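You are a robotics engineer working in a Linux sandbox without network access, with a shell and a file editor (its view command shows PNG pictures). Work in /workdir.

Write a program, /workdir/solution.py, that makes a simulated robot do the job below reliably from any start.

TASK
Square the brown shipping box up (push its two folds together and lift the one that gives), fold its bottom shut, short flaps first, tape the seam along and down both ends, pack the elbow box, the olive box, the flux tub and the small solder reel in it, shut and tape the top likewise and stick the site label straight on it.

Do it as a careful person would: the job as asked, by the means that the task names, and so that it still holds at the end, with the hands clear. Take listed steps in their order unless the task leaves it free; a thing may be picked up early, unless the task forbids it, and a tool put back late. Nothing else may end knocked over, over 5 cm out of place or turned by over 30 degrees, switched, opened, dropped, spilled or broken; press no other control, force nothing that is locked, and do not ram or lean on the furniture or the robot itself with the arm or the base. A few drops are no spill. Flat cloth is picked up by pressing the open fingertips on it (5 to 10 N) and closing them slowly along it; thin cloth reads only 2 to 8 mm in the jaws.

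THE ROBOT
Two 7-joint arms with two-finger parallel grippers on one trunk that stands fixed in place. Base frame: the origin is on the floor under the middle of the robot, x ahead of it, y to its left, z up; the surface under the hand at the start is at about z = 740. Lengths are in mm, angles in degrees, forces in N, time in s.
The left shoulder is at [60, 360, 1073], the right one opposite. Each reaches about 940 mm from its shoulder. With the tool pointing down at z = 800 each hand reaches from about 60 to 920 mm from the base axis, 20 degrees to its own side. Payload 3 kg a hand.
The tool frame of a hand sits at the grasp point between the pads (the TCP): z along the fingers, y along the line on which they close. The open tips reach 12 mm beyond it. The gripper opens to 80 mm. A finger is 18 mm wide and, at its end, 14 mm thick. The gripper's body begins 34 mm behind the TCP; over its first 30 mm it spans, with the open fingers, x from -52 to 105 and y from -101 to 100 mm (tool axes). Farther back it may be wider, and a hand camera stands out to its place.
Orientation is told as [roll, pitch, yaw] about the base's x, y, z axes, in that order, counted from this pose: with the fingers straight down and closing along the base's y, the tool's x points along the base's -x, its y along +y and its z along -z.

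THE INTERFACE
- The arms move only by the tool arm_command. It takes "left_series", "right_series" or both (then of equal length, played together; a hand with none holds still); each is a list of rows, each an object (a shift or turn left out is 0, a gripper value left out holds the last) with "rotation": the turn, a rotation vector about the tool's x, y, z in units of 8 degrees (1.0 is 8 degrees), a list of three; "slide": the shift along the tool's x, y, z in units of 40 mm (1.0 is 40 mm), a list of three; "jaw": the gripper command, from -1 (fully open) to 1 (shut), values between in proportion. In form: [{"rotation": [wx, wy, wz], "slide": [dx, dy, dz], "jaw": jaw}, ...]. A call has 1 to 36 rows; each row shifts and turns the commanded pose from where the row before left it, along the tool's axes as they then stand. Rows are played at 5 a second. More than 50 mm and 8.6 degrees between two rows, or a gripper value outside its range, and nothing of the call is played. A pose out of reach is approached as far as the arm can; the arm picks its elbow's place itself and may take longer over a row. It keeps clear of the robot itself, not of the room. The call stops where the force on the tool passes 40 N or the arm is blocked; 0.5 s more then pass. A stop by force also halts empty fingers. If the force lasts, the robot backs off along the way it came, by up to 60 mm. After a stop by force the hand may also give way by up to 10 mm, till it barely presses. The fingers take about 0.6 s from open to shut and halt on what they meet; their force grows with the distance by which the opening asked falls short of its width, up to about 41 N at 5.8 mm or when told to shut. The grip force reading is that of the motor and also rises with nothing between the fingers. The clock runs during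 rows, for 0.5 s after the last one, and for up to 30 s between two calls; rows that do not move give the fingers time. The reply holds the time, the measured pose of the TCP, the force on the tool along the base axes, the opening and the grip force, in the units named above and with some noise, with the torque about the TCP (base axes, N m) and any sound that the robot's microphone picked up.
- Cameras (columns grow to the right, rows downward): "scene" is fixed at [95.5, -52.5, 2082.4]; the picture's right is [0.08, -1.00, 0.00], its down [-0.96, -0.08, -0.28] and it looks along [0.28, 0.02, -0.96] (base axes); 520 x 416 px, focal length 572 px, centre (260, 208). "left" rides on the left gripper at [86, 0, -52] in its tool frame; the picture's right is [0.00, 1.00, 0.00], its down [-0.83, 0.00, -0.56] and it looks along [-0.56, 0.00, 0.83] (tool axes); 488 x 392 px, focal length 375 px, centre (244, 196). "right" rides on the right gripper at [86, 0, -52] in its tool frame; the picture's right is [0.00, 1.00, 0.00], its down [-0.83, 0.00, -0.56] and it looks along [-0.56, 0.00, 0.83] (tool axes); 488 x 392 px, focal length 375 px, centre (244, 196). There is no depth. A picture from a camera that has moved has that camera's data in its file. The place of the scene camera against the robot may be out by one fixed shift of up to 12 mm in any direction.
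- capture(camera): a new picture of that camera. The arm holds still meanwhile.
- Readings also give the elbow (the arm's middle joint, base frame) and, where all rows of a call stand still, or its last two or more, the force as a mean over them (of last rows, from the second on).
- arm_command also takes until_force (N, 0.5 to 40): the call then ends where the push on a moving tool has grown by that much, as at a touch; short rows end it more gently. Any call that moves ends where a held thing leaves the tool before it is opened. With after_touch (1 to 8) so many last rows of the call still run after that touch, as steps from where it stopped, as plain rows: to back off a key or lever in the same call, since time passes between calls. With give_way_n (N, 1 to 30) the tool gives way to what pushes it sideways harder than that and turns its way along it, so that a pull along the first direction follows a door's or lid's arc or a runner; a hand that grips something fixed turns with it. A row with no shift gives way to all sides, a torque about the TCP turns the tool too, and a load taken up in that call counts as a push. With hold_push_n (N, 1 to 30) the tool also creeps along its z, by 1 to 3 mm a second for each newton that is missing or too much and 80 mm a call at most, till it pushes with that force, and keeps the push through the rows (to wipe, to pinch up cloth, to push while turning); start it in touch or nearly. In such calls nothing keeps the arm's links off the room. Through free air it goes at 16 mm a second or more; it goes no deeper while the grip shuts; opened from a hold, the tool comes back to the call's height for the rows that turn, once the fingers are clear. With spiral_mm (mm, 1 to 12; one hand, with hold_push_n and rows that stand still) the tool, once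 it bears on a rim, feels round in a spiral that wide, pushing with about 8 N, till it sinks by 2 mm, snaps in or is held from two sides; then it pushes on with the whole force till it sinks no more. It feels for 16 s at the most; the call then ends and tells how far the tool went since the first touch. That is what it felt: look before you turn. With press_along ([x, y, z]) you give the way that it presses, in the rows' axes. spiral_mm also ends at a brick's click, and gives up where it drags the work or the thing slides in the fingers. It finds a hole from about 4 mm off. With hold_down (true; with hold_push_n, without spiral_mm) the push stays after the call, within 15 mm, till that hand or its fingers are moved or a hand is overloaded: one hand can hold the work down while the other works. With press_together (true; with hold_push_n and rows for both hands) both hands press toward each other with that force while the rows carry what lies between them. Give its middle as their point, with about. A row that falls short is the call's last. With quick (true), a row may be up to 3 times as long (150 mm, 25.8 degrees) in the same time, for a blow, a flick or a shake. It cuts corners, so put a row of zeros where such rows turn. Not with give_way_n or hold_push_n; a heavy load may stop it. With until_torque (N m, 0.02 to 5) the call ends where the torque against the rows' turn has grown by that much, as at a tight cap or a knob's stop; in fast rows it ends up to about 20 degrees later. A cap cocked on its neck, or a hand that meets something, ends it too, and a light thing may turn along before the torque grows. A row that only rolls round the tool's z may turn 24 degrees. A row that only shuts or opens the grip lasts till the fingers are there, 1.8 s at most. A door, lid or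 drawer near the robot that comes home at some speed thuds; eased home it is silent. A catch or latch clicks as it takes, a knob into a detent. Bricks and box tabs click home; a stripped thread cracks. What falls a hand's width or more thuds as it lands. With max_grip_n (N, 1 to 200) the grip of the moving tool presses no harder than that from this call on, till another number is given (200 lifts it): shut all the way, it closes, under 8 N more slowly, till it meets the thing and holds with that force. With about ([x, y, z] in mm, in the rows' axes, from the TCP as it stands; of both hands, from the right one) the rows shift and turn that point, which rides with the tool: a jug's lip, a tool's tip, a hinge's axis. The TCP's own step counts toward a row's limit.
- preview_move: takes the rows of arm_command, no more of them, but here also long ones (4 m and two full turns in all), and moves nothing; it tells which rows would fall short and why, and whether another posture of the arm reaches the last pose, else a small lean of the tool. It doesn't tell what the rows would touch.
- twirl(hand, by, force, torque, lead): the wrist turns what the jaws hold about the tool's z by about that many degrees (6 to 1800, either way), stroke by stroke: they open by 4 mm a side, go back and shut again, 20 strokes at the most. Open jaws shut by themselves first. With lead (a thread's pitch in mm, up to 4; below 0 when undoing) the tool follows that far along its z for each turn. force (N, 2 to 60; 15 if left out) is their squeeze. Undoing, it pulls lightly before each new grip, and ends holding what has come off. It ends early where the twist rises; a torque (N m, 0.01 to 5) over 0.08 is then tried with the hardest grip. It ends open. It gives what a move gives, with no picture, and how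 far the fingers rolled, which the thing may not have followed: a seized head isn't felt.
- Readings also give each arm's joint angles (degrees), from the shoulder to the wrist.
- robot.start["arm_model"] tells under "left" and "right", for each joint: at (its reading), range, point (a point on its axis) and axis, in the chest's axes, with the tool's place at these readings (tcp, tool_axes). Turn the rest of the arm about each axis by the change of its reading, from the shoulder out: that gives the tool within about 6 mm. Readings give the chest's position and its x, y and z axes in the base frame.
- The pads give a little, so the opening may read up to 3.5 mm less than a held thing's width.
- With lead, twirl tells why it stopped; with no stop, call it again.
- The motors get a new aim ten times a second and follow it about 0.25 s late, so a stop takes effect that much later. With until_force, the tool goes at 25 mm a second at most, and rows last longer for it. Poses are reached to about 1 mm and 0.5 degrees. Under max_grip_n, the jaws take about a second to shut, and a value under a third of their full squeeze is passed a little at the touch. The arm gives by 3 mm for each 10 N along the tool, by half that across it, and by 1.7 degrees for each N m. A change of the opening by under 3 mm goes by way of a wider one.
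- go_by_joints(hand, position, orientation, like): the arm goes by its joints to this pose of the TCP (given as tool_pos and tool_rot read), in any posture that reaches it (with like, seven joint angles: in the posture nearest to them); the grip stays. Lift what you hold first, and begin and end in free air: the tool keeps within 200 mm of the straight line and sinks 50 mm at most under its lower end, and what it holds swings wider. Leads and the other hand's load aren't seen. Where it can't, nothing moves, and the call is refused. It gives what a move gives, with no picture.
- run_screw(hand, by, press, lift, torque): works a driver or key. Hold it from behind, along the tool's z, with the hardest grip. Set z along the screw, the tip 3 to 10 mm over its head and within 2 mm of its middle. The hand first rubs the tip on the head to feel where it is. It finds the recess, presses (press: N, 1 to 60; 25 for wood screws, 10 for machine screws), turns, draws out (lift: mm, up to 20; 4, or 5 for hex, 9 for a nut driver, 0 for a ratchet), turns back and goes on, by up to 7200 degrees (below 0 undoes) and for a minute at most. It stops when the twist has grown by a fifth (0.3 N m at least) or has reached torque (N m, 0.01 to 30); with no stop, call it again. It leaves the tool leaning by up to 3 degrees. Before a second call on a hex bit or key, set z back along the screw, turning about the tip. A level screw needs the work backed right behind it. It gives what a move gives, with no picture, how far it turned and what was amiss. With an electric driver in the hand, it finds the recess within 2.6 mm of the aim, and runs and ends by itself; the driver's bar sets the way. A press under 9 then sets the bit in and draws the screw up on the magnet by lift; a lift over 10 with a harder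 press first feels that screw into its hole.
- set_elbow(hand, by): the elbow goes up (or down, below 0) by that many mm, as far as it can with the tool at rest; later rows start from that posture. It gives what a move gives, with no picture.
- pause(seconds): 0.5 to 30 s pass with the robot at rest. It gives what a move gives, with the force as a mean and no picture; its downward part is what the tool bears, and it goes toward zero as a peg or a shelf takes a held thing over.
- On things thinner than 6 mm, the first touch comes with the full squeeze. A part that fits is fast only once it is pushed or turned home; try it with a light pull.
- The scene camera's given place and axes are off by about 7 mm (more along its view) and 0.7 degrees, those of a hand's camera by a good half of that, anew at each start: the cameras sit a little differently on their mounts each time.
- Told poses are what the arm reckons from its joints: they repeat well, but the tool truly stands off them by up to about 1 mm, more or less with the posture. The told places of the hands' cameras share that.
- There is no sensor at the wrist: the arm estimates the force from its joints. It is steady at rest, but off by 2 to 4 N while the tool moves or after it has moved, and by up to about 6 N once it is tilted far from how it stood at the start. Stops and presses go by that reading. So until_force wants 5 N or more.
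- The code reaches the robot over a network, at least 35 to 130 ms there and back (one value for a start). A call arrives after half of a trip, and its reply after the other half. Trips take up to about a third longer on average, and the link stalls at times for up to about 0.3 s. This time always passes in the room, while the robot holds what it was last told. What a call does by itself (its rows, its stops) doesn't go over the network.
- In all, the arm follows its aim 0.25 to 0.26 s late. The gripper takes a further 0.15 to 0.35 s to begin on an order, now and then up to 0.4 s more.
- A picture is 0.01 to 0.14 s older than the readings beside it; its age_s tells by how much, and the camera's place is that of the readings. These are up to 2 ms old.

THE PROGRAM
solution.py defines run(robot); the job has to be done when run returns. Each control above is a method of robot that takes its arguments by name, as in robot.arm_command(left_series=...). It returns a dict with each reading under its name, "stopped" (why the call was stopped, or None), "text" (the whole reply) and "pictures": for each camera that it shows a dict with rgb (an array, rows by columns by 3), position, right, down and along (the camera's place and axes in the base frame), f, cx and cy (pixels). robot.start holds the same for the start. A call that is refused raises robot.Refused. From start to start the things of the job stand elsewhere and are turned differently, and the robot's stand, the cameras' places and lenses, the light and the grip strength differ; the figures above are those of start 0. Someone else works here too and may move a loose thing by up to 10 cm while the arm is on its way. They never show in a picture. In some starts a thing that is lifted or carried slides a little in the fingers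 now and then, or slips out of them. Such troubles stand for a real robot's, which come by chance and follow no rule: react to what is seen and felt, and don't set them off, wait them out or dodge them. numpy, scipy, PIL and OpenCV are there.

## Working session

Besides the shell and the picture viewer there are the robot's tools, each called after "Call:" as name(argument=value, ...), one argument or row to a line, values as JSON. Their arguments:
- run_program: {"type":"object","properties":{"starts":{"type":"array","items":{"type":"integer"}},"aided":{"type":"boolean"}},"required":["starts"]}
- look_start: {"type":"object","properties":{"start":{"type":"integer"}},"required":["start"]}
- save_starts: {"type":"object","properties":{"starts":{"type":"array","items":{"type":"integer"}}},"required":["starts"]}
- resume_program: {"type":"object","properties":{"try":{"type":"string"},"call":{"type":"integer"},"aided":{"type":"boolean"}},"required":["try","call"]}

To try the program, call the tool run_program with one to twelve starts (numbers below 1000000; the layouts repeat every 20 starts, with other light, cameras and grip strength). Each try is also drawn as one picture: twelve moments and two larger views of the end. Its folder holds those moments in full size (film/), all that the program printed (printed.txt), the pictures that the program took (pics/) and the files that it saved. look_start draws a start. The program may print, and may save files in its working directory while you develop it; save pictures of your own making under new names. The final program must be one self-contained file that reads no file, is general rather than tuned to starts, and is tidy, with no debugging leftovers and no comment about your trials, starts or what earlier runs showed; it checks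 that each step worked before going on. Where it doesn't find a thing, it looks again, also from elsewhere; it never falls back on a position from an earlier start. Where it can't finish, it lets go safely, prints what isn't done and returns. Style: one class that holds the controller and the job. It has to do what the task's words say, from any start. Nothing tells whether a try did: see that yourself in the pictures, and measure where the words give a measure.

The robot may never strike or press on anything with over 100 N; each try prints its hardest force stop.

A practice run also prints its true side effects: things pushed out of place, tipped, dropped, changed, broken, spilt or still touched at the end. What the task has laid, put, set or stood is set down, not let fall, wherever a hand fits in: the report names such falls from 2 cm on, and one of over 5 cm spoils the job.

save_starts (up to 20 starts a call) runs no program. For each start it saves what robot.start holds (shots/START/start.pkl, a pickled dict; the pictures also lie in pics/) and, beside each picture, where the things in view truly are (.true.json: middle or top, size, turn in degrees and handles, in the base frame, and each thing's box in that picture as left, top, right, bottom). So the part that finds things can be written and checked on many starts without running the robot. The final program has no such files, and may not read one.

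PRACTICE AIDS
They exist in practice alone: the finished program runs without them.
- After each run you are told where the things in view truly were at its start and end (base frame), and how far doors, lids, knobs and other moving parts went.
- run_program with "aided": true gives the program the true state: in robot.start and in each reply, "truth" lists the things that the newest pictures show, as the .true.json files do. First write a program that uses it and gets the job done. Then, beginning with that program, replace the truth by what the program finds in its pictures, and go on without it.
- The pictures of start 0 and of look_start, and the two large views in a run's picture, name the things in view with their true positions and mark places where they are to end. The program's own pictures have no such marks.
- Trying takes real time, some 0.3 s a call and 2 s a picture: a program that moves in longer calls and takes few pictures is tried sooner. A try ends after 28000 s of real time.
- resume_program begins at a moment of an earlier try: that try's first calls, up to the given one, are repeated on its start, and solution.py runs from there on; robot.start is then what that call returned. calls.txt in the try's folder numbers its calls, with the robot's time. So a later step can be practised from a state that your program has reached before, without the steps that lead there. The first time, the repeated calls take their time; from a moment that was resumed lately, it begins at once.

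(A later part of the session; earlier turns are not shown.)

View /workdir/v/m.png

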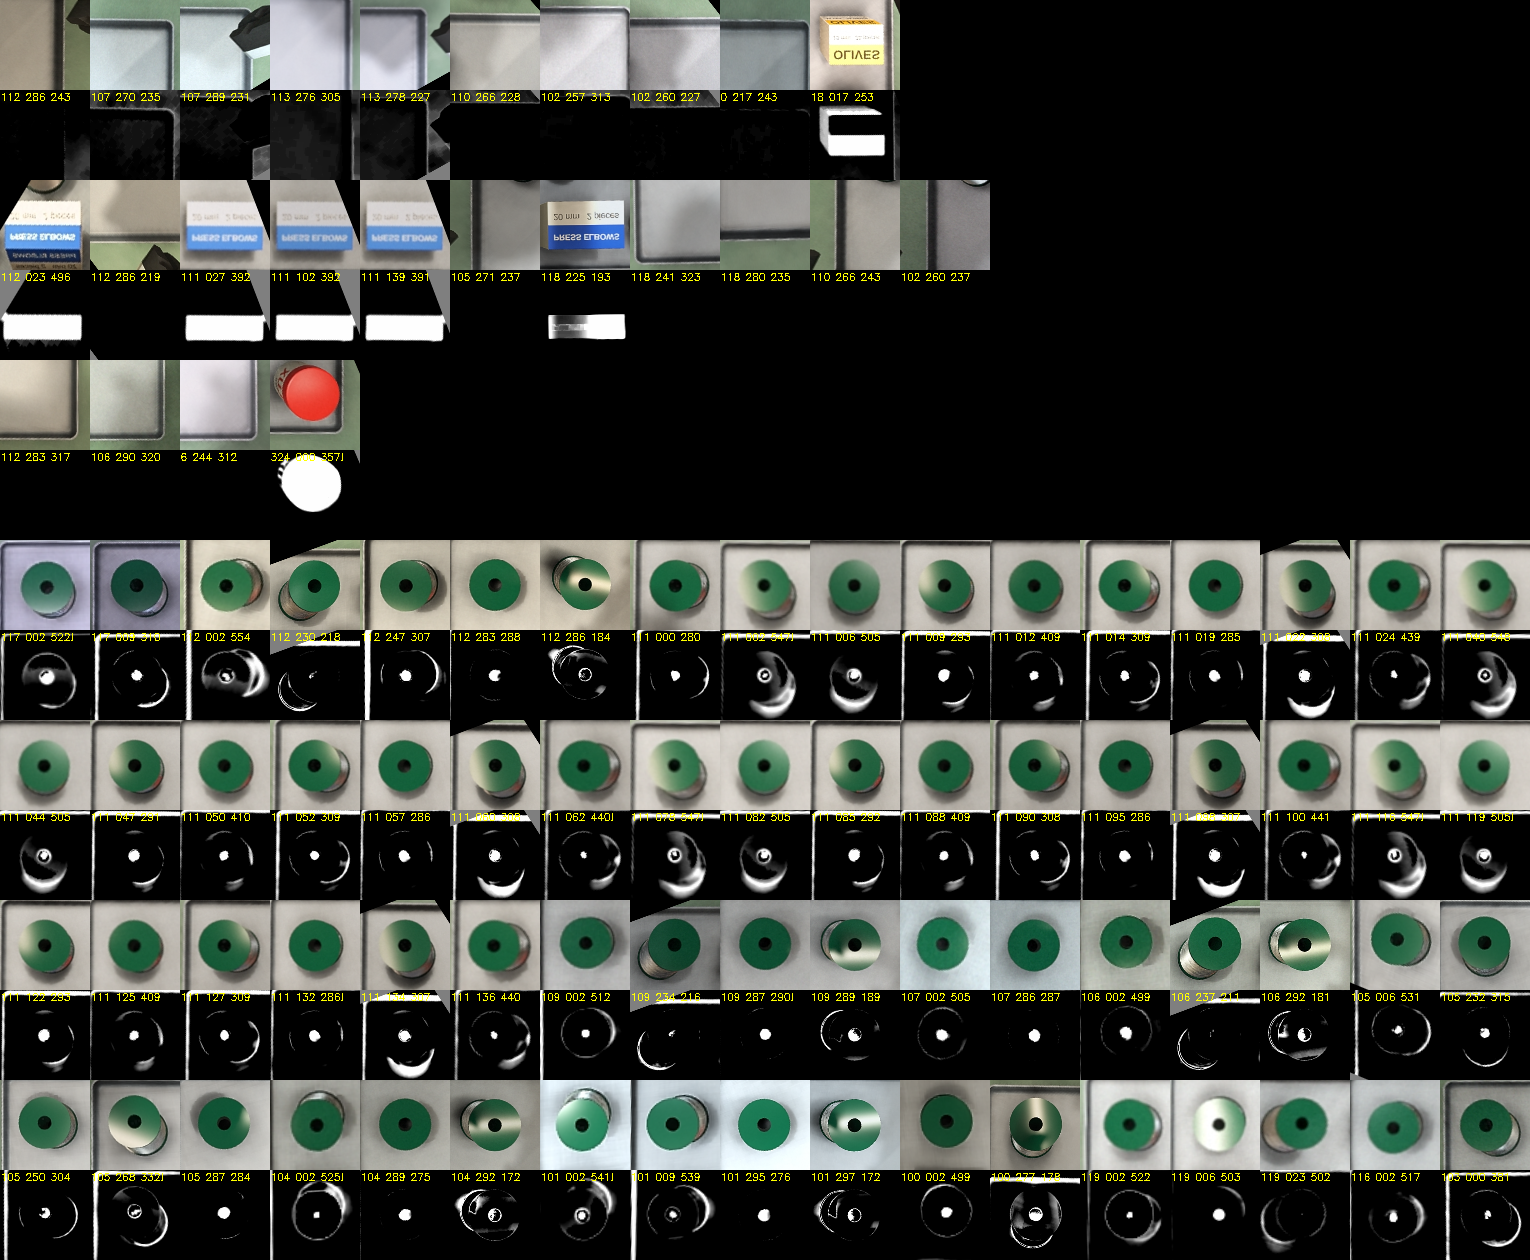

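```bash
cd /workdir; wc -l dev/p*.py; cat dev/p1.py
```

```text
  641 dev/p1.py
  192 dev/p2.py
  331 dev/p3.py
   94 dev/p4.py
   59 dev/p5.py
   46 dev/p9.py
 1363 total
"""Sets up a shipping box, packs it, tapes it shut and labels it.

Lengths are in mm and angles in degrees. A pose is a pair (position, axes). A place on the table is
[x, y, yaw]. At the box, v points across it away from the robot and u along its seam to the right.
"""
import math

import cv2
import numpy as np
from scipy.ndimage import map_coordinates
from scipy.optimize import minimize
from scipy.spatial.transform import Rotation

HANDS = ('left', 'right')
UP = np.array([0.0, 0.0, 1.0])
FINGERS_DOWN = np.diag([-1.0, 1.0, -1.0])
SHOULDER = {'left': (60, 360), 'right': (60, -360)}
HOME = {'left': (450, 300, 1150), 'right': (450, -500, 1150)}
PLAIN_POSTURE = [0, -15, 0, 130, 0, 60, 0]
ELBOW_BACK = [92, 37, -27, 94, -32, 69, -60]
ELBOW_WIDE = [70, -55, -100, 135, -70, 55, -150]
CLAMPING = {'left': [-40, 45, 75, 135, 125, 35, -80], 'right': [-30, 10, 0, 145, 75, 90, -45]}
REACHING_AHEAD = [30, 10, 15, 120, -90, 40, -150]
CAMERA_IN_TOOL = (86, 0, -52)
FINGERTIP_DEPTH = 101.7
# Where to look from, in turn: so far ahead of, to the left of and farther from where a thing is expected.
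VIEWS = ((0, 0, 0), (0, 0, 120), (-60, 0, 0), (60, 0, 0), (0, 60, 0), (0, -60, 0),
         (-110, 0, 120), (110, 0, 120), (0, 150, 120), (0, -150, 120))
TABLE = 740.0
TABLE_TINT = (-0.13, -0.18)
SAFE_HEIGHT = 1120.0
ATTEMPTS = 4

LONG, SHORT, WALL, FLAP, CARD = 240.0, 170.0, 101.0, 86.0, 3.5
HALF_U, HALF_V = LONG / 2 + CARD, SHORT / 2 + CARD
RIM_INVERTED, RIM_UPRIGHT = TABLE + FLAP + WALL, TABLE + CARD + WALL
TOP_INVERTED, TOP_UPRIGHT = RIM_INVERTED + 2, RIM_UPRIGHT + 1
SPREAD = -22.0
# For each quarter turn of the box: its bottom flaps, the spot (v, z) of the end walls that the fingers hold, the
# angle by which the cameras first stand out towards the robot, the tools' first and last lean, and their opening.
TURNS = {1: ((0, 0), (-10, 52), 60, (28, 28), 50),
         2: ((90, 90), (-52, 15), 60, (28, 28), 50),
         3: ((90, 90), (-40, 60), 90, (10, 39), 36)}

# The gun as it lies: x towards its nose, z up, from the middle of its outline.
GUN_LEVEL = 769.0
GUN_GRIP = (-127.0, -17.5, 0.0)
GUN_CORE = (33.0, 9.0, 27.0)
GUN_ROLLER = (141.0, -50.0, 0.0)
GUN_REACH = GUN_ROLLER[0] - GUN_GRIP[0]
ROLLER_RADIUS = 12.6
ROLLER_ON_WALL = HALF_U + ROLLER_RADIUS
GUN_HANGING = np.array([[0.0, 0.0, 1.0], [0.0, -1.0, 0.0], [1.0, 0.0, 0.0]])
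GUN_IN_LINE = 66.0
NEAREST_GRIP = 312.0
TAIL = 45.0
END_LEAN = -82.0
WEAK_GRIP = 31.0
PADS_GIVE, GAP_PER_DEGREE, MOST_PRISED = 1.8, 0.36, 24.0

TRAY_FLOOR, TRAY_RIM = 744.0, 752.0
# name: length, width, height, what marks its top, place across the box, the item that it stands on
ITEMS = {
    'elbow box': (76, 48, 40, 'blue', 40, None),
    'olive box': (54, 40, 32, 'yellow', -32, None),
    'flux tub': (52, 52, 40, 'red', 33, 'elbow box'),
    'small solder reel': (52, 52, 30, 'hole', -29, 'olive box'),
}
REEL_HOLE = 13.0
LABEL_LENGTH, LABEL_WIDTH, LABEL_LEVEL, LABEL_ACROSS = 114.0, 76.0, 815.0, -43.0


class Trouble(Exception):
    """A step did not go as it should."""


def vec(*values):
    return np.array(values, float)


def sind(angle):
    return math.sin(math.radians(angle))


def cosd(angle):
    return math.cos(math.radians(angle))


def wrap(angle, period=360):
    return (angle + period / 2) % period - period / 2


def turned(axis, angle):
    return Rotation.from_rotvec(np.asarray(axis, float) * math.radians(angle)).as_matrix()


def tool_axes(along, camera_side):
    """The axes of a tool whose fingers point one way while its camera stands out to another."""
    z = along / np.linalg.norm(along)
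    x = camera_side - (camera_side @ z) * z
    x = x / np.linalg.norm(x)
    return np.column_stack([x, np.cross(z, x), z])


def touching(point, axes, spot):
    """The pose that brings a spot of the tool to a point."""
    return point - axes @ vec(*spot), axes


def shifted(pose, shift):
    return pose[0] + shift, pose[1]


def box_frame(place, height):
    """The middle of a place at some height, with its directions u and v."""
    v = vec(cosd(place[2]), sind(place[2]), 0)
    return vec(place[0], place[1], height), np.cross(v, UP), v


def block(xs, ys, zs):
    return np.array([(x, y, z) for x in xs for y in ys for z in zs], float)


def drum(x, y, radius, zs):
    return np.array([(x + radius * cosd(a), y + radius * sind(a), z) for a in range(0, 360, 15) for z in zs])


def carton(quarters, bottom, top):
    """The squared box on the table as a shape.

    It has been rolled away from the robot by so many quarter turns from upright; bottom and top
    are the angles by which its (short, long) flaps are folded in.
    """
    plates = []
    for reach, span, order, kind in ((HALF_U, HALF_V, [1, 0, 2], 0), (HALF_V, HALF_U, [0, 1, 2], 1)):
        for side in (1, -1):
            plates.append(block([side * reach], [-span, span], [-WALL / 2, WALL / 2])[:, order])
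            for end, angle in ((-1, bottom[kind]), (1, top[kind])):
                hinge = WALL / 2 + CARD * sind(angle)
                edges = ((reach, hinge), (reach - FLAP * sind(angle), hinge + FLAP * cosd(angle)))
                plates.append(np.array([(side * a, b, end * z) for a, z in edges
                                        for b in (4 - span, span - 4)])[:, order])
    plates = np.array(plates) @ turned((0, 1, 0), 90 * quarters).T
    return {'brown': list(plates + UP * (TABLE - plates[..., 2].min()))}


def item_top(name, level=TRAY_FLOOR):
    length, width, height, colour = ITEMS[name][:4]
    z = [level + height]
    if length == width:
        return {colour: [drum(0, 0, REEL_HOLE / 2 if colour == 'hole' else width / 2, z)]}
    ends = [-length / 2, length / 2]
    return {colour: [block(ends, [1, width / 2], z)], 'white': [block(ends, [-width / 2, 1], z)]}


def item_outline(name, place):
    length, width = ITEMS[name][:2]
    return outline(drum(0, 0, width / 2, [0]) if length == width else
                   block([-length / 2, length / 2], [-width / 2, width / 2], [0]), place)


def label_sheet(level):
    return {'white': [block([-LABEL_LENGTH / 2, LABEL_LENGTH / 2], [-LABEL_WIDTH / 2, LABEL_WIDTH / 2], [level])]}


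def outline(corners, place):
    return ((corners @ turned(UP, place[2]).T)[:, :2] + place[:2]).astype(np.float32)


def depth_in(corners, point):
    """How deep a point lies within an outline; below 0 outside."""
    return cv2.pointPolygonTest(cv2.convexHull(corners), (float(point[0]), float(point[1])), True)


def hand_underside(gap):
    return np.vstack([block([-31, 31], np.linspace(-101, 101, 9), [-34]), block([-52], [-17, 17], [-45, -62, -80]),
                      block([45, 65, 85, 105], [-20, 20], [-37]), block([-9, 9], [-gap / 2 - 14, gap / 2 + 14], [12])])


# A shape names, for each colour, the convex pieces that show it.
FLAT_BOX = {'brown': [block([-136, 136], [-205, 205], [TABLE + 8])]}
LABEL_ON_FEEDER = {**label_sheet(LABEL_LEVEL), 'dark': [block([62, 80], [-50, 50], [812])]
                   + [block([-15, 62], [side * 43, side * 54], [812]) for side in (1, -1)]}
GUN_OUTLINE = np.vstack([drum(33, 9, 55, [0]), block([-153, -90], [-28, -7], [0]), drum(141, -50, 13, [0])[::3]])
LYING_GUN = {'red': [drum(33, 9, 38, [797]), block([-153, -24], [-28, -7], [754, 785])],
             'brown': [drum(33 + 47 * cosd(a), 9 + 47 * sind(a), 6, [794]) for a in range(0, 360, 20)]}


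class Packer:
    def __init__(self, robot):
        self.robot = robot
        self.readings = {}
        self.rips = 0
        self.note(robot.start)
        self.aim = {hand: self.pose(hand) for hand in HANDS}
        self.mount_error = {hand: np.zeros(3) for hand in HANDS}
        self.sight_error = {hand: np.zeros(2) for hand in HANDS}
        self.colour_cast = {hand: np.zeros(2) for hand in HANDS}
        self.view = None
        self.box = None
        self.gun = None
        self.gun_home = None
        self.elbow_room = None
        self.label = None
        self.items = {}
        self.lying_place = None
        self.work_place = None
        self.roller_in_tool = None
        self.gun_in_tool = None
        self.core_size = None
        self.handle_width = None
        self.release = None

    # ---------------------------------------------------------------- moving

    def note(self, reply):
        self.readings.update(reply)
        self.rips += sum(line.count('rip') for line in reply['text'].splitlines() if line.startswith('heard'))
        return reply

    def pose(self, hand):
        turn = Rotation.from_euler('xyz', self.readings[hand + '_tool_rot'], degrees=True).as_matrix()
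        return vec(*self.readings[hand + '_tool_pos']), turn @ FINGERS_DOWN

    def force(self, hand):
        return vec(*self.readings[hand + '_ft_force'])

    def opening(self, hand):
        return self.readings[hand + '_finger_gap']

    def pause(self, seconds):
        self.note(self.robot.pause(seconds=seconds))

    def grip(self, hand, gap, squeeze=200):
        rows = [{'jaw': 1 - gap / 40}] + [{}] * 3
        for _ in range(2):
            if not self.note(self.robot.arm_command(**{hand + '_series': rows}, max_grip_n=squeeze))['stopped']:
                break

    def rows_through(self, ways, step, turn):
        """Rows that lead each hand from its commanded pose through its list of poses, in step."""
        rows = {hand: [] for hand in ways}
        at = {hand: self.aim[hand] for hand in ways}
        for k in range(max(map(len, ways.values()))):
            goals = {hand: way[min(k, len(way) - 1)] for hand, way in ways.items()}
            shifts = {hand: goals[hand][0] - at[hand][0] for hand in ways}
            turns = {hand: Rotation.from_matrix(at[hand][1].T @ goals[hand][1]).as_rotvec() for hand in ways}
            count = math.ceil(max([0.5] + [np.linalg.norm(shifts[hand]) / step for hand in ways]
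                                  + [math.degrees(np.linalg.norm(turns[hand])) / turn for hand in ways]))
            for hand in ways:
                for i in range(count):
                    axes = at[hand][1] @ Rotation.from_rotvec(turns[hand] * i / count).as_matrix()
                    rows[hand].append({'slide': (axes.T @ shifts[hand] / count / 40).tolist(),
                                       'rotation': (np.degrees(turns[hand]) / count / 8).tolist()})
            at = goals
        return rows

    def attempt(self, left=None, right=None, step=45, turn=8, gap=None, pressing=False, **options):
        """Moves through lists of poses and tells whether the hands got to the end.

        A hand that is pressing goes on from its commanded pose, a free one from its measured pose.
        """
        ways = {hand: way for hand, way in zip(HANDS, (left, right)) if way}
        if not pressing:
            self.aim.update({hand: self.pose(hand) for hand in ways})
        rows = self.rows_through(ways, step, turn)
        if gap is not None:
            for series in rows.values():
                series[0]['jaw'] = 1 - gap / 40
        for first in range(0, max(map(len, rows.values())), 36):
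            part = {hand + '_series': series[first:first + 36] for hand, series in rows.items()}
            reply = self.note(self.robot.arm_command(**part, **options))
            if reply['stopped'] or 'out of reach' in reply['text']:
                self.aim.update({hand: self.pose(hand) for hand in ways})
                if 'left the tool' in (reply['stopped'] or ''):
                    raise Trouble('what was held slipped out of the fingers')
                return False
        self.aim.update({hand: way[-1] for hand, way in ways.items()})
        return True

    def move(self, *ways, **options):
        if not self.attempt(*ways, **options):
            raise Trouble(self.readings['stopped'] or 'a pose was out of reach')

    def move_both(self, pairs, **options):
        self.move([pair[0] for pair in pairs], [pair[1] for pair in pairs], **options)

    @staticmethod
    def tilt_and_yaw(axes, near):
        """Splits an orientation into a tilt and a yaw, which is counted within half a turn of a given one."""
        hinge = np.cross(-UP, axes[:, 2])
        size = np.linalg.norm(hinge)
        tilt = hinge / max(size, 1e-9) * math.atan2(size, -axes[2, 2])
        level = Rotation.from_rotvec(-tilt).as_matrix() @ axes @ FINGERS_DOWN
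        return np.append(tilt, near + wrap(math.degrees(math.atan2(level[1, 0], level[0, 0])) - near))

    def way_over(self, hand, goal, height):
        """Up to a height, across while the wrist turns the way that it can, and down to a pose."""
        sense = 1 if hand == 'left' else -1
        rolled = sense * (self.readings[hand + '_joint angles'][6] - 30)
        ends = [np.concatenate([position[:2], [max(position[2], height)], self.tilt_and_yaw(axes, near)])
                for (position, axes), near in ((self.pose(hand), rolled), (goal, -sense * 75))]
        return [(at[:3], Rotation.from_rotvec(at[3:6]).as_matrix() @ turned(UP, at[6]) @ FINGERS_DOWN)
                for at in np.linspace(*ends, 7)] + [goal]

    def travel(self, left=None, right=None, height=SAFE_HEIGHT, gap=None):
        goals = {hand: goal for hand, goal in zip(HANDS, (left, right)) if goal}
        if self.attempt(**{hand: self.way_over(hand, goal, height) for hand, goal in goals.items()}, gap=gap):
            return
        if self.readings['stopped']:
            raise Trouble(self.readings['stopped'])
        for hand, goal in goals.items():
            way = self.way_over(hand, goal, height)
            if self.attempt(**{hand: way}):
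                continue
            self.swing(hand, way[-2])
            self.move(**{hand: [goal]})

    def swing(self, hand, pose, **options):
        orientation = Rotation.from_matrix(pose[1] @ FINGERS_DOWN).as_euler('xyz', degrees=True)
        try:
            self.note(self.robot.go_by_joints(hand=hand, position=pose[0].tolist(),
                                              orientation=orientation.tolist(), **options))
        except self.robot.Refused as refusal:
            raise Trouble(f'the {hand} hand found no way: {refusal}') from refusal

    def reach(self, hand, pose, posture):
        """Takes a hand to a pose in free air, if it can with its arm in a certain posture."""
        try:
            self.swing(hand, pose, like=posture)
        except Trouble:
            self.travel(**{hand: pose})

    def raise_elbow(self, hand, height):
        missing = height - self.readings[hand + '_elbow'][2]
        if missing > 20:
            self.note(self.robot.set_elbow(hand=hand, by=missing))

    def unwind(self, hand):
        """Brings an arm whose shoulder or elbow has wound up back into its plain posture."""
        joints = self.readings[hand + '_joint angles']
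        if max(abs(joints[0]), abs(joints[2]), 2 * abs(joints[4])) > 60:
            self.swing(hand, self.pose(hand), like=PLAIN_POSTURE)

    def go_home(self, *hands):
< truncated lines 354-386 >
...= (corner < np.median(corner[75:95, 55:75]) + 18).astype(np.uint8)
            parts = cv2.connectedComponents(cv2.morphologyEx(dark, cv2.MORPH_OPEN, np.ones((3, 3))))[1]
            rows, columns = np.nonzero(parts == np.median(parts[75:95, 55:75]))
            if not len(rows) or rows.min() == 0 or columns.max() > 135:
                return
            pads.append((columns.max(), rows.min() + 270))
        (left_reach, left_top), (right_reach, right_top) = pads
        if abs(left_top - right_top) < 7:
            focal, middle_x, middle_y = (pictures[-1][key] for key in ('f', 'cx', 'cy'))
            depth = focal * 80 / (2 * middle_x - left_reach - right_reach - 1)
            self.mount_error[hand] = vec((right_reach - left_reach) / 2 * depth / focal,
                                         32.2 - ((left_top + right_top) / 2 - middle_y) * depth / focal,
                                         FINGERTIP_DEPTH - depth)

    def capture(self, hand):
        return self.robot.capture(camera=hand)['pictures'][hand]

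    def develop(self, hand, picture):
        """A picture with its camera's corrected place and, for each colour, how surely each pixel has it."""
        axes = np.column_stack([picture[key] for key in ('right', 'down', 'along')])
        gains = np.exp(-np.insert(self.colour_cast[hand], 1, 0))
        rgb = np.minimum((cv2.GaussianBlur(picture['rgb'], (0, 0), 0.8) + 4.0) * gains, 259 * gains.min())
        red, blue = np.log(rgb[..., 0] / rgb[..., 1]), np.log(rgb[..., 2] / rgb[..., 1])
        value = rgb.max(2) / np.percentile(rgb.max(2), 99.5)

        def surely(*margins):
            return np.clip(np.min(margins, 0), -1, 1).astype(np.float32)

        plain = 4 - np.hypot(red, blue) / 0.07
        colours = {
            'brown': surely((red - 0.06) / 0.08, (-0.27 - blue) / 0.07, (0.85 - red) / 0.1),
            'table': surely((-0.02 - red) / 0.05, (-0.06 - blue) / 0.05, (red + 0.4) / 0.1),
            'red': surely((red - 0.25) / 0.15, (red + blue - 0.15) / 0.15, (blue + 0.4) / 0.1),
            'blue': surely((blue - red - 0.25) / 0.12, blue / 0.05, (value - 0.6) / 0.1),
            'yellow': surely((-0.1 - blue) / 0.08, (0.04 - 0.25 * blue - red) / 0.06, (red + 0.11) / 0.05,
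                             (value - 0.6) / 0.1),
            'hole': surely((0.55 - value / cv2.morphologyEx(value, cv2.MORPH_CLOSE, np.ones((35, 35)))) / 0.12, plain + 8),
            'dark': surely((0.55 - value) / 0.1, plain),
            'white': surely((value - 0.6) / 0.38, plain),
        }
        for name in ('blue', 'yellow', 'white'):
            colours[name] = cv2.morphologyEx(colours[name], cv2.MORPH_CLOSE, np.ones((7, 7)))
        offset = self.mount_error[hand] - np.append(self.sight_error[hand], 0) * FINGERTIP_DEPTH
        return {'position': vec(*picture['position']) + axes @ offset, 'axes': axes, 'focal': picture['f'],
                'middle': vec(picture['cx'], picture['cy']) - 0.5 - self.sight_error[hand] * picture['f'],
                'colours': colours, 'warmth': red - blue, 'brightness': np.log(rgb[..., 1])}

    def look(self, hand):
        self.view = self.develop(hand, self.capture(hand))
        return self.view

    @staticmethod
    def viewpoint(hand, point, distance, slant=19, around=0):
        """The pose from which a hand's camera sees a point, from the side of that arm's shoulder or around it."""
        azimuth = around + math.degrees(math.atan2(point[1] - SHOULDER[hand][1], point[0] - SHOULDER[hand][0]))
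        axes = turned(UP, azimuth) @ turned((0, 1, 0), 15) @ FINGERS_DOWN
        sight = turned(UP, azimuth) @ vec(sind(slant), 0, -cosd(slant))
        return touching(point - sight * distance, axes, CAMERA_IN_TOOL)

    def look_from(self, hand, viewpoint):
        """Looks from a viewpoint, or from as near to it as the hand gets."""
        try:
            self.travel(**{hand: viewpoint}, height=min(SAFE_HEIGHT, viewpoint[0][2] + 80), gap=80)
        except Trouble:
            if self.readings['stopped']:
                raise
        return self.look(hand)

    @staticmethod
    def pixels(view, points):
        seen = (points - view['position']) @ view['axes']
        return view['middle'] + view['focal'] * seen[..., :2] / np.maximum(seen[..., 2:], 1)

    def sample(self, layer, points):
        """The values of a layer of the last picture at some points in space; 0 outside of the picture."""
        return map_coordinates(layer, self.pixels(self.view, points).T[::-1], order=1)

    @staticmethod
    def on_level(view, pixels, level):
        rays = np.column_stack([(pixels - view['middle']) / view['focal'], np.ones(len(pixels))]) @ view['axes'].T
        return view['position'] + rays * ((level - view['position'][2]) / np.minimum(rays[:, 2:], -0.05))

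    def overlap(self, view, shape, origin, axes):
        """The sum of a picture's agreement with a shape over the shape's pixels, and their number."""
        total = count = 0
        for colour, pieces in shape.items():
            mask = np.zeros(view['colours'][colour].shape, np.uint8)
            for piece in pieces:
                corners = np.clip(self.pixels(view, piece @ axes.T + origin), -4000, 4000)
                cv2.fillConvexPoly(mask, cv2.convexHull(np.round(corners * 16).astype(np.int32)), 1, shift=4)
            area = cv2.countNonZero(mask)
            total += cv2.mean(view['colours'][colour], mask)[0] * area
            count += area
        return total, count

    def agreement(self, view, shape, place):
        return self.overlap(view, shape, vec(place[0], place[1], 0), turned(UP, place[2]))

    @staticmethod
    def climb(gain, start, steps):
        for scale in (1.0, 0.4):
            simplex = np.vstack([start, start + np.diag(steps) * scale])
            start = minimize(lambda x: -gain(x), start, method='Nelder-Mead',
                             options={'initial_simplex': simplex, 'xatol': 0.1, 'fatol': 1e9, 'maxfev': 150}).x
        return start

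    def fit(self, view, shape, guess):
        """The place near a guess where a shape agrees best with a picture, and how well (1 at best)."""
        place = self.climb(lambda p: self.agreement(view, shape, p)[0], vec(*guess), (8, 8, 5))
        total, count = self.agreement(view, shape, place)
        return place, total / max(count, 50)

    def spot(self, view, shape, yaws, least=0.6):
        """Searches a whole picture for a shape, from the patches that have its first piece's colour and size."""
        colour, pieces = next(iter(shape.items()))
        single = colour != 'brown'
        corners = pieces[0] if single else np.vstack(pieces)
        size = cv2.contourArea(cv2.convexHull(corners[:, :2].astype(np.float32)))
        level, middle = corners[:, 2].max(), corners.mean(0)
        mask = cv2.morphologyEx((view['colours'][colour] > 0).astype(np.uint8), cv2.MORPH_OPEN, np.ones((3, 3)))
        best, quality = None, least
        for border in cv2.findContours(mask, cv2.RETR_EXTERNAL, cv2.CHAIN_APPROX_SIMPLE)[0]:
            patch = cv2.convexHull(self.on_level(view, border[:, 0], level)[:, :2].astype(np.float32))
            cut_off = border.min() == 0 or (border[:, 0] >= vec(*mask.shape[::-1]) - 1).any()
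            if (single and cut_off) or not 0.45 < cv2.contourArea(patch) / size < (1.9 if single else 4):
                continue
            centre = vec(*cv2.minAreaRect(patch)[0], 0)
            guesses = [np.append((centre - turned(UP, yaw) @ middle)[:2], yaw) for yaw in yaws]
            place, match = self.fit(view, shape, max(guesses, key=lambda p: self.agreement(view, shape, p)[0]))
            if match > quality:
                best, quality = place, match
        return best

    def recognise(self, view, shapes, yaws):
        """The place of a thing in a picture, if it shows there, and which of some shapes fits it best."""
        place = next((place for place in (self.spot(view, shape, yaws) for shape in shapes) if place is not None), None)
        if place is None:
            return None, None
        places = [self.fit(view, shape, place)[0] for shape in shapes]
        best = int(np.argmax([self.agreement(view, *pair)[0] for pair in zip(shapes, places)]))
        return places[best], best

    def find(self, name, hand, shapes, guess, distance, yaws, slant=19):
        """Looks at where a thing is expected, and round about if it is not there, and recognises it."""
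        target = vec(guess[0], guess[1], max(piece[:, 2].max() for pieces in shapes[0].values() for piece in pieces))
        for _ in range(4):
            for ahead, aside, farther in VIEWS:
                pose = self.viewpoint(hand, target + vec(ahead, aside, 0), distance + farther, slant)
                place, which = self.recognise(self.look_from(hand, pose), shapes, yaws)
                if place is not None and math.dist(place[:2], target[:2]) > 0.12 * distance:
                    target[:2] = place[:2]
                    break
                if place is not None and not farther:
                    return place, which
            else:
                break
        raise Trouble(f'the {name} was not found')

    def still_there(self, hand, shape, place):
        """A last look before the fingers go down, since someone may have moved the thing."""
        view = self.look(hand)
        total, count = self.agreement(view, shape, place)
        seen, match = self.fit(view, shape, place)
        gained = self.agreement(view, shape, seen)[0] - total
        return match > 0 and (gained < 0.04 * count or math.dist(seen[:2], place[:2]) < 12)

    def find_box(self, *shapes, distance=370):
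        """Finds the box and tells which of some shapes it has."""
        self.box, which = self.find('box', 'right', shapes, self.box, distance, range(-40, 41, 10))
        return which

    def expect_box(self, *shapes):
        if self.find_box(*shapes):
            raise Trouble('the box does not look as it should')

    def find_gun(self):
        self.gun = self.find('tape gun', 'right', [LYING_GUN], self.gun, 420, range(-60, 61, 8))[0]
        self.gun[2] = wrap(self.gun[2])

    def find_item(self, name):
        self.items[name] = self.find(name, 'left', [item_top(name)], self.items[name], 280, range(0, 360, 15), 6)[0]

    def find_label(self):
        self.label = self.find('label', 'left', [LABEL_ON_FEEDER], self.label, 330, range(-40, 41, 10), 12)[0]

    def align_camera(self, hand, shape, place, level, around):
        """Finds how a camera is tilted on its mount: seen from two sides, a thing must lie at one place."""
        point = vec(place[0], place[1], level)
        places, levers = [], []
        for angle in (0, around):
            view = self.look_from(hand, self.viewpoint(hand, point, 380, 22, angle))
            seen, match = self.fit(view, shape, place)
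            if match < 0.5:
                return
            axes, distance = view['axes'], np.linalg.norm(point - view['position'])
            places.append(seen[:2])
            levers.append((distance - FINGERTIP_DEPTH) * (axes - np.outer(axes[:, 2], axes[2] / axes[2, 2]))[:2, :2])
        if abs(np.linalg.det(levers[0] - levers[1])) > 250 ** 2:
            tilt = np.linalg.solve(levers[0] - levers[1], places[1] - places[0])
            if np.linalg.norm(tilt) < math.radians(2):
                self.sight_error[hand] += tilt

    def align_cameras(self):
        self.find_gun()
        self.align_camera('right', LYING_GUN, self.gun, 797, 130)
        self.go_home('right')
        self.find_label()
        self.align_camera('left', LABEL_ON_FEEDER, self.label, LABEL_LEVEL, -130)

    def survey(self):
        """Looks the table over, and chooses where to lay the squared box and where to work on it."""
        axes = turned((0, 1, 0), 15) @ FINGERS_DOWN
        sought = {'box': (FLAT_BOX, range(-40, 41, 10)), 'tape gun': (LYING_GUN, range(-60, 61, 8)),
                  'label': (LABEL_ON_FEEDER, range(-40, 41, 10))}
        sought.update({name: (item_top(name), range(0, 360, 15)) for name in ITEMS})
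        rounds = (((330, 150), (330, -470)), ((440, 260), (380, -230)), ((470, 40), (480, -480)),
                  ((330, 330), (520, -230)), ((380, 40), (400, -650)))
        pictures = {hand: [self.robot.start['pictures'][hand]] for hand in HANDS}
        found, edges = {}, []
        for number, cameras in enumerate(rounds):
            self.travel(*(touching(vec(x, y, 1270), axes, CAMERA_IN_TOOL) for x, y in cameras), gap=80)
            for hand in HANDS:
                pictures[hand].append(self.capture(hand))
                self.calibrate(hand, pictures[hand])
                view = self.develop(hand, pictures[hand][-1])
                if number == 0:
                    rows = np.nonzero((view['colours']['table'][:, 120:-120] > 0).mean(1) > 0.3)[0]
                    edges += [self.on_level(view, np.array([[view['middle'][0], row]]), TABLE)[0, 0] for row in rows[:1]]
                for name, (shape, yaws) in sought.items():
                    if name not in found and (hand == 'right') == (name in ('box', 'tape gun')):
                        place = self.spot(view, shape, yaws)
                        if place is not None:
                            found[name] = place
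            if number and len(found) > 3 and all(name in found or name in ITEMS for name in sought):
                break
        else:
            raise Trouble('not found: ' + ', '.join(name for name in sought if name not in found))
        self.box, self.gun, self.label = found['box'], found['tape gun'], found['label']
        among_items = np.mean([found[name] for name in ITEMS if name in found], 0)
        self.items = {name: found.get(name, among_items) for name in ITEMS}
        for name in ITEMS:
            if name not in found:
                self.find_item(name)
        self.align_cameras()
        nearest = outline(FLAT_BOX['brown'][0], self.box)[:, 0].min()
        x = max([490.0] + [min(edge, nearest) + 115 for edge in edges])
        beside = [place[1] - 65 for place in self.items.values()]
        beside += [corner[1] for corner in self.feeder_outline() if corner[0] < x + 180]
        y = float(np.clip(min(beside) - HALF_U - 35, -200, -160))
        self.work_place = vec(x, y, 0)

    def feeder_outline(self):
        return outline(block(np.linspace(-57, 86, 6), [-60, 60], [0]), self.label)

    def obstacles(self, but=None):
        """The things to the left of the box, each as an outline with the height of its top."""
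        things = [(item_outline(name, place), TRAY_FLOOR + ITEMS[name][2])
                  for name, place in self.items.items() if name != but]
        return things + [(self.feeder_outline(), LABEL_LEVEL)]

    @staticmethod
    def clearance(pose, gap, obstacles):
        points = hand_underside(gap) @ pose[1].T + pose[0]
        return min(max(point[2] - top, -depth_in(corners, point)) for corners, top in obstacles for point in points)
```

```bash
cd /workdir; cat dev/c2.sh; cat b.sh; cat dev/harness.py; cat dev/off.py
```

```text
for n in 'olive box' 'elbow box' 'flux tub' 'small solder reel'; do python3 dev/c2.py "$n" & done; wait; python3 -c "
import cv2,numpy as np
cv2.imwrite('v/m.png',np.vstack([cv2.imread(f'v/{n}.png') for n in ('olive','elbow','flux','small')]))"
#!/bin/bash
# ./b.sh final | ./b.sh [LAST] [run_dir_prefix stage]   (V=1 for forces)
cd /workdir; cat dev/p[1-9].py > solution.py
[ "$1" = final ] && exit
S=None
if [ -n "$2" ]; then f=runs/$2/state$3.pkl; S="'$(base64 -w0 $f)'"; python3 -c "import pickle;print('$f call',pickle.load(open('$f','rb'))[1])"; fi
{ echo "LAST=${1:-99}; VERBOSE=${V:-0}; STATE=$S"; cat dev/harness.py; [ -n "$X" ] && cat $X; } >> solution.py
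python3 -m py_compile solution.py

# ======== development harness ========
import pickle, base64, sys, traceback
np.set_printoptions(suppress=True, precision=1, linewidth=200)
class Counted:
    def __init__(s, r): s.r = r; s.n = 0; s.start = r.start; s.Refused = r.Refused
    def __getattr__(s, k):
        def f(**kw):
            s.n += 1; return getattr(s.r, k)(**kw)
        return f
class Dev(Packer):
    truth = {}
    def heard(self): return ' '.join(line for line in self.readings['text'].splitlines() if line.startswith('heard'))
    def where(s): return [f'{f.name}:{f.lineno}' for f in traceback.extract_stack() if f.name not in ('where', 'roll', 'attempt', 'move', 'move_both', 'note', 'log')][-1]
    def log(s, *a): print(f'[{s.robot.n} {s.where()}]', *a)
    def note(s, reply):
        super().note(reply)
        for l in reply['text'].splitlines():
            if (l.startswith('heard') and 'rip' not in l) or 'leant' in l or 'out of reach' in l: s.log(l[:260])
        if reply.get('stopped'): s.log('STOP', reply['stopped'].replace('the force on the tool changed by as much as was asked; the commanded pose now l', 'touch#').split('#')[0][:110], s.pose('left')[0], s.pose('right')[0])
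        for h in HANDS:
            q = np.array(reply.get(h + '_joint angles', [0, 0, 0, 90, 0, 90, 0]))
            m = np.minimum(q - vec(-164, -99, -164, 6, -164, -33, -209), vec(164, 99, 164, 174, 164, 179, 119) - q).min()
            if m < 8 and np.abs(q - getattr(s, 'q' + h, 0)).max() > 8: s.log('LIMIT', h, q); setattr(s, 'q' + h, q)
        if 'out of reach' in reply['text'] or VERBOSE > 1: s.log(*[vec(*reply[h + k]).round().astype(int) for h in HANDS for k in ('_tool_pos', '_joint angles', '_elbow')])
        return reply
    def attempt(s, *a, **k):
        r = super().attempt(*a, **k)
        if k.get('pressing') and VERBOSE and 'tape' not in s.where() and 'wall' not in s.where(): s.log('F', s.force('left'), s.force('right'), s.opening('left'), s.opening('right'))
        return r
    def swing(s, h, *a, **k):
        q = vec(*s.readings[h + '_joint angles']); super().swing(h, *a, **k); s.log('swing', h, q.round(), vec(*s.readings[h + '_joint angles']).round())
    def capture(s, hand):
        r = s.robot.capture(camera=hand); s.truth = {t['name'].replace('brown shipping ', ''): t for t in r.get('truth') or []}
        return r['pictures'][hand]
    def find(s, name, *a, **k):
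        p = super().find(name, *a, **k); T = s.truth
        ang = ' '.join(''.join(w[0] for w in k.split()[1:]) + '=%.0f' % v['now'] for k, v in sorted(T.items()) if 'now' in v and abs(v['now']) > 0.6) if name == 'box' else ''
        t = T.get({'box': 'box inside', 'label': 'site label', 'tape gun': 'red tape gun'}.get(name, name), {})
        print(f'[{s.robot.n}] found', name, *p, *(['true', t.get('top', t.get('centre')), t.get('yaw'), ang] if t else [])); return p
    def sight_gun(s, reach=None):
        super().sight_gun(reach); s.log('gun reach', reach and round(reach, 1), s.roller_in_tool, 'grip', s.readings['right_finger_force'])
    def sight_seam(s, top):
        b = s.box; super().sight_seam(top); s.log('seam', s.box - b, 'true', s.truth.get('box inside', {}).get('top'), s.box)
    def align_camera(s, h, *a):
        super().align_camera(h, *a); s.log('aligned', h, np.degrees(s.sight_error[h]).round(2))
    def still_there(s, hand, shape, place):
        r = super().still_there(hand, shape, place); t, c = s.agreement(s.view, shape, place); p = s.fit(s.view, shape, place)[0]
        s.log('still' if r else 'MOVED', 'match %.2f gain %.2f' % (t / max(c, 1), (s.agreement(s.view, shape, p)[0] - t) / max(c, 1)), p - place)
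        return r
    def succeeds(s, action):
        try: action()
        except (Trouble, s.robot.Refused) as e:
            print('TROUBLE', f'[{s.robot.n}]', str(e)[:110], *[f'{f.name}:{f.lineno}' for f in traceback.extract_tb(e.__traceback__) if f.name not in ('<lambda>', 'move', 'move_both', 'attempt', 'roll')][1:]); return False
        return True
    def check_label(s):
        r = super().check_label(); s.log('label', r, s.box, s.truth.get('site label')); return r
    def roll(s, top, *places, **k):
        super().roll(top, *places, **k)
        position, axes = s.pose('right'); m, u, v = box_frame(s.box, top); q = position + axes @ s.roller_in_tool - m
        s.log('roller', vec(*places[-1]), vec(q @ u, q[2], q @ v), s.opening('right'), s.force('right'), s.force('left'), s.heard()[7:])
    def bear_on_wall(s, top, side, *a):
        r = super().bear_on_wall(top, side, *a); s.log('   wall', a, vec(*s.roller_place(top, side)), 'pry %.1f' % s.prised(), s.force('right'), s.heard()[7:]); return r
    def work(s):
        steps = s.steps(); first = 0
        if STATE:
            first, s.robot.n, state = pickle.loads(base64.b64decode(STATE)); s.__dict__.update(state); s.release = None
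        for i, (name, step) in list(enumerate(steps + [('end', None)]))[first:]:
            state = {k: v for k, v in s.__dict__.items() if k not in ('robot', 'readings', 'truth', 'view')}
            pickle.dump((i, s.robot.n, state), open(f'state{i}.pkl', 'wb'))
            if step is None or i > LAST: print('DONE'); break
            print(f'== {i} {name} (call {s.robot.n})')
            if not s.persist(step): print('GAVE UP', name); return
            if i == 0: print('box', s.box, 'gun', s.gun, 'label', s.label, 'work', s.work_place, 'mount', *s.mount_error.values())
import builtins
LOG = open('log.txt', 'w')
def print(*a):
    builtins.print(*a, file=LOG, flush=True)
    if str(a[0]).startswith(('TROUBLE', 'DONE', 'GAVE')): builtins.print(*a)
def run(robot):
    Dev(Counted(robot)).work()
# offline helpers: load saved pictures as views
import sys, json, pickle, numpy as np, cv2, glob, os
os.chdir('/workdir')
src=''.join(open(f).read() for f in sorted(glob.glob('dev/p[1-9].py')))
exec(src)
np.set_printoptions(suppress=True, precision=1, linewidth=200)
def packer(state=None):
    s=Packer.__new__(Packer); s.mount_error={h:np.zeros(3) for h in HANDS}; s.sight_error={h:np.zeros(2) for h in HANDS}; s.colour_cast={h:np.zeros(2) for h in HANDS}
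    if state: s.__dict__.update(pickle.load(open(state,'rb'))[2])
    return s
def picture(f):
    j=json.load(open(f[:-4]+'.json')); j=j.get('camera',j) if isinstance(j.get('camera'),dict) else j
    j['rgb']=cv2.imread(f)[...,::-1].copy(); return j
def draw(s,f,view,shape,origin,axes,im=None):
    im=cv2.imread(f) if im is None else im
    for c,ps in shape.items():
        for p in ps:
            cv2.polylines(im,[cv2.convexHull(np.round(s.pixels(view,p@axes.T+origin)*16).astype(np.int32))],True,(255,255,0),1,cv2.LINE_AA,4)
    return im
```

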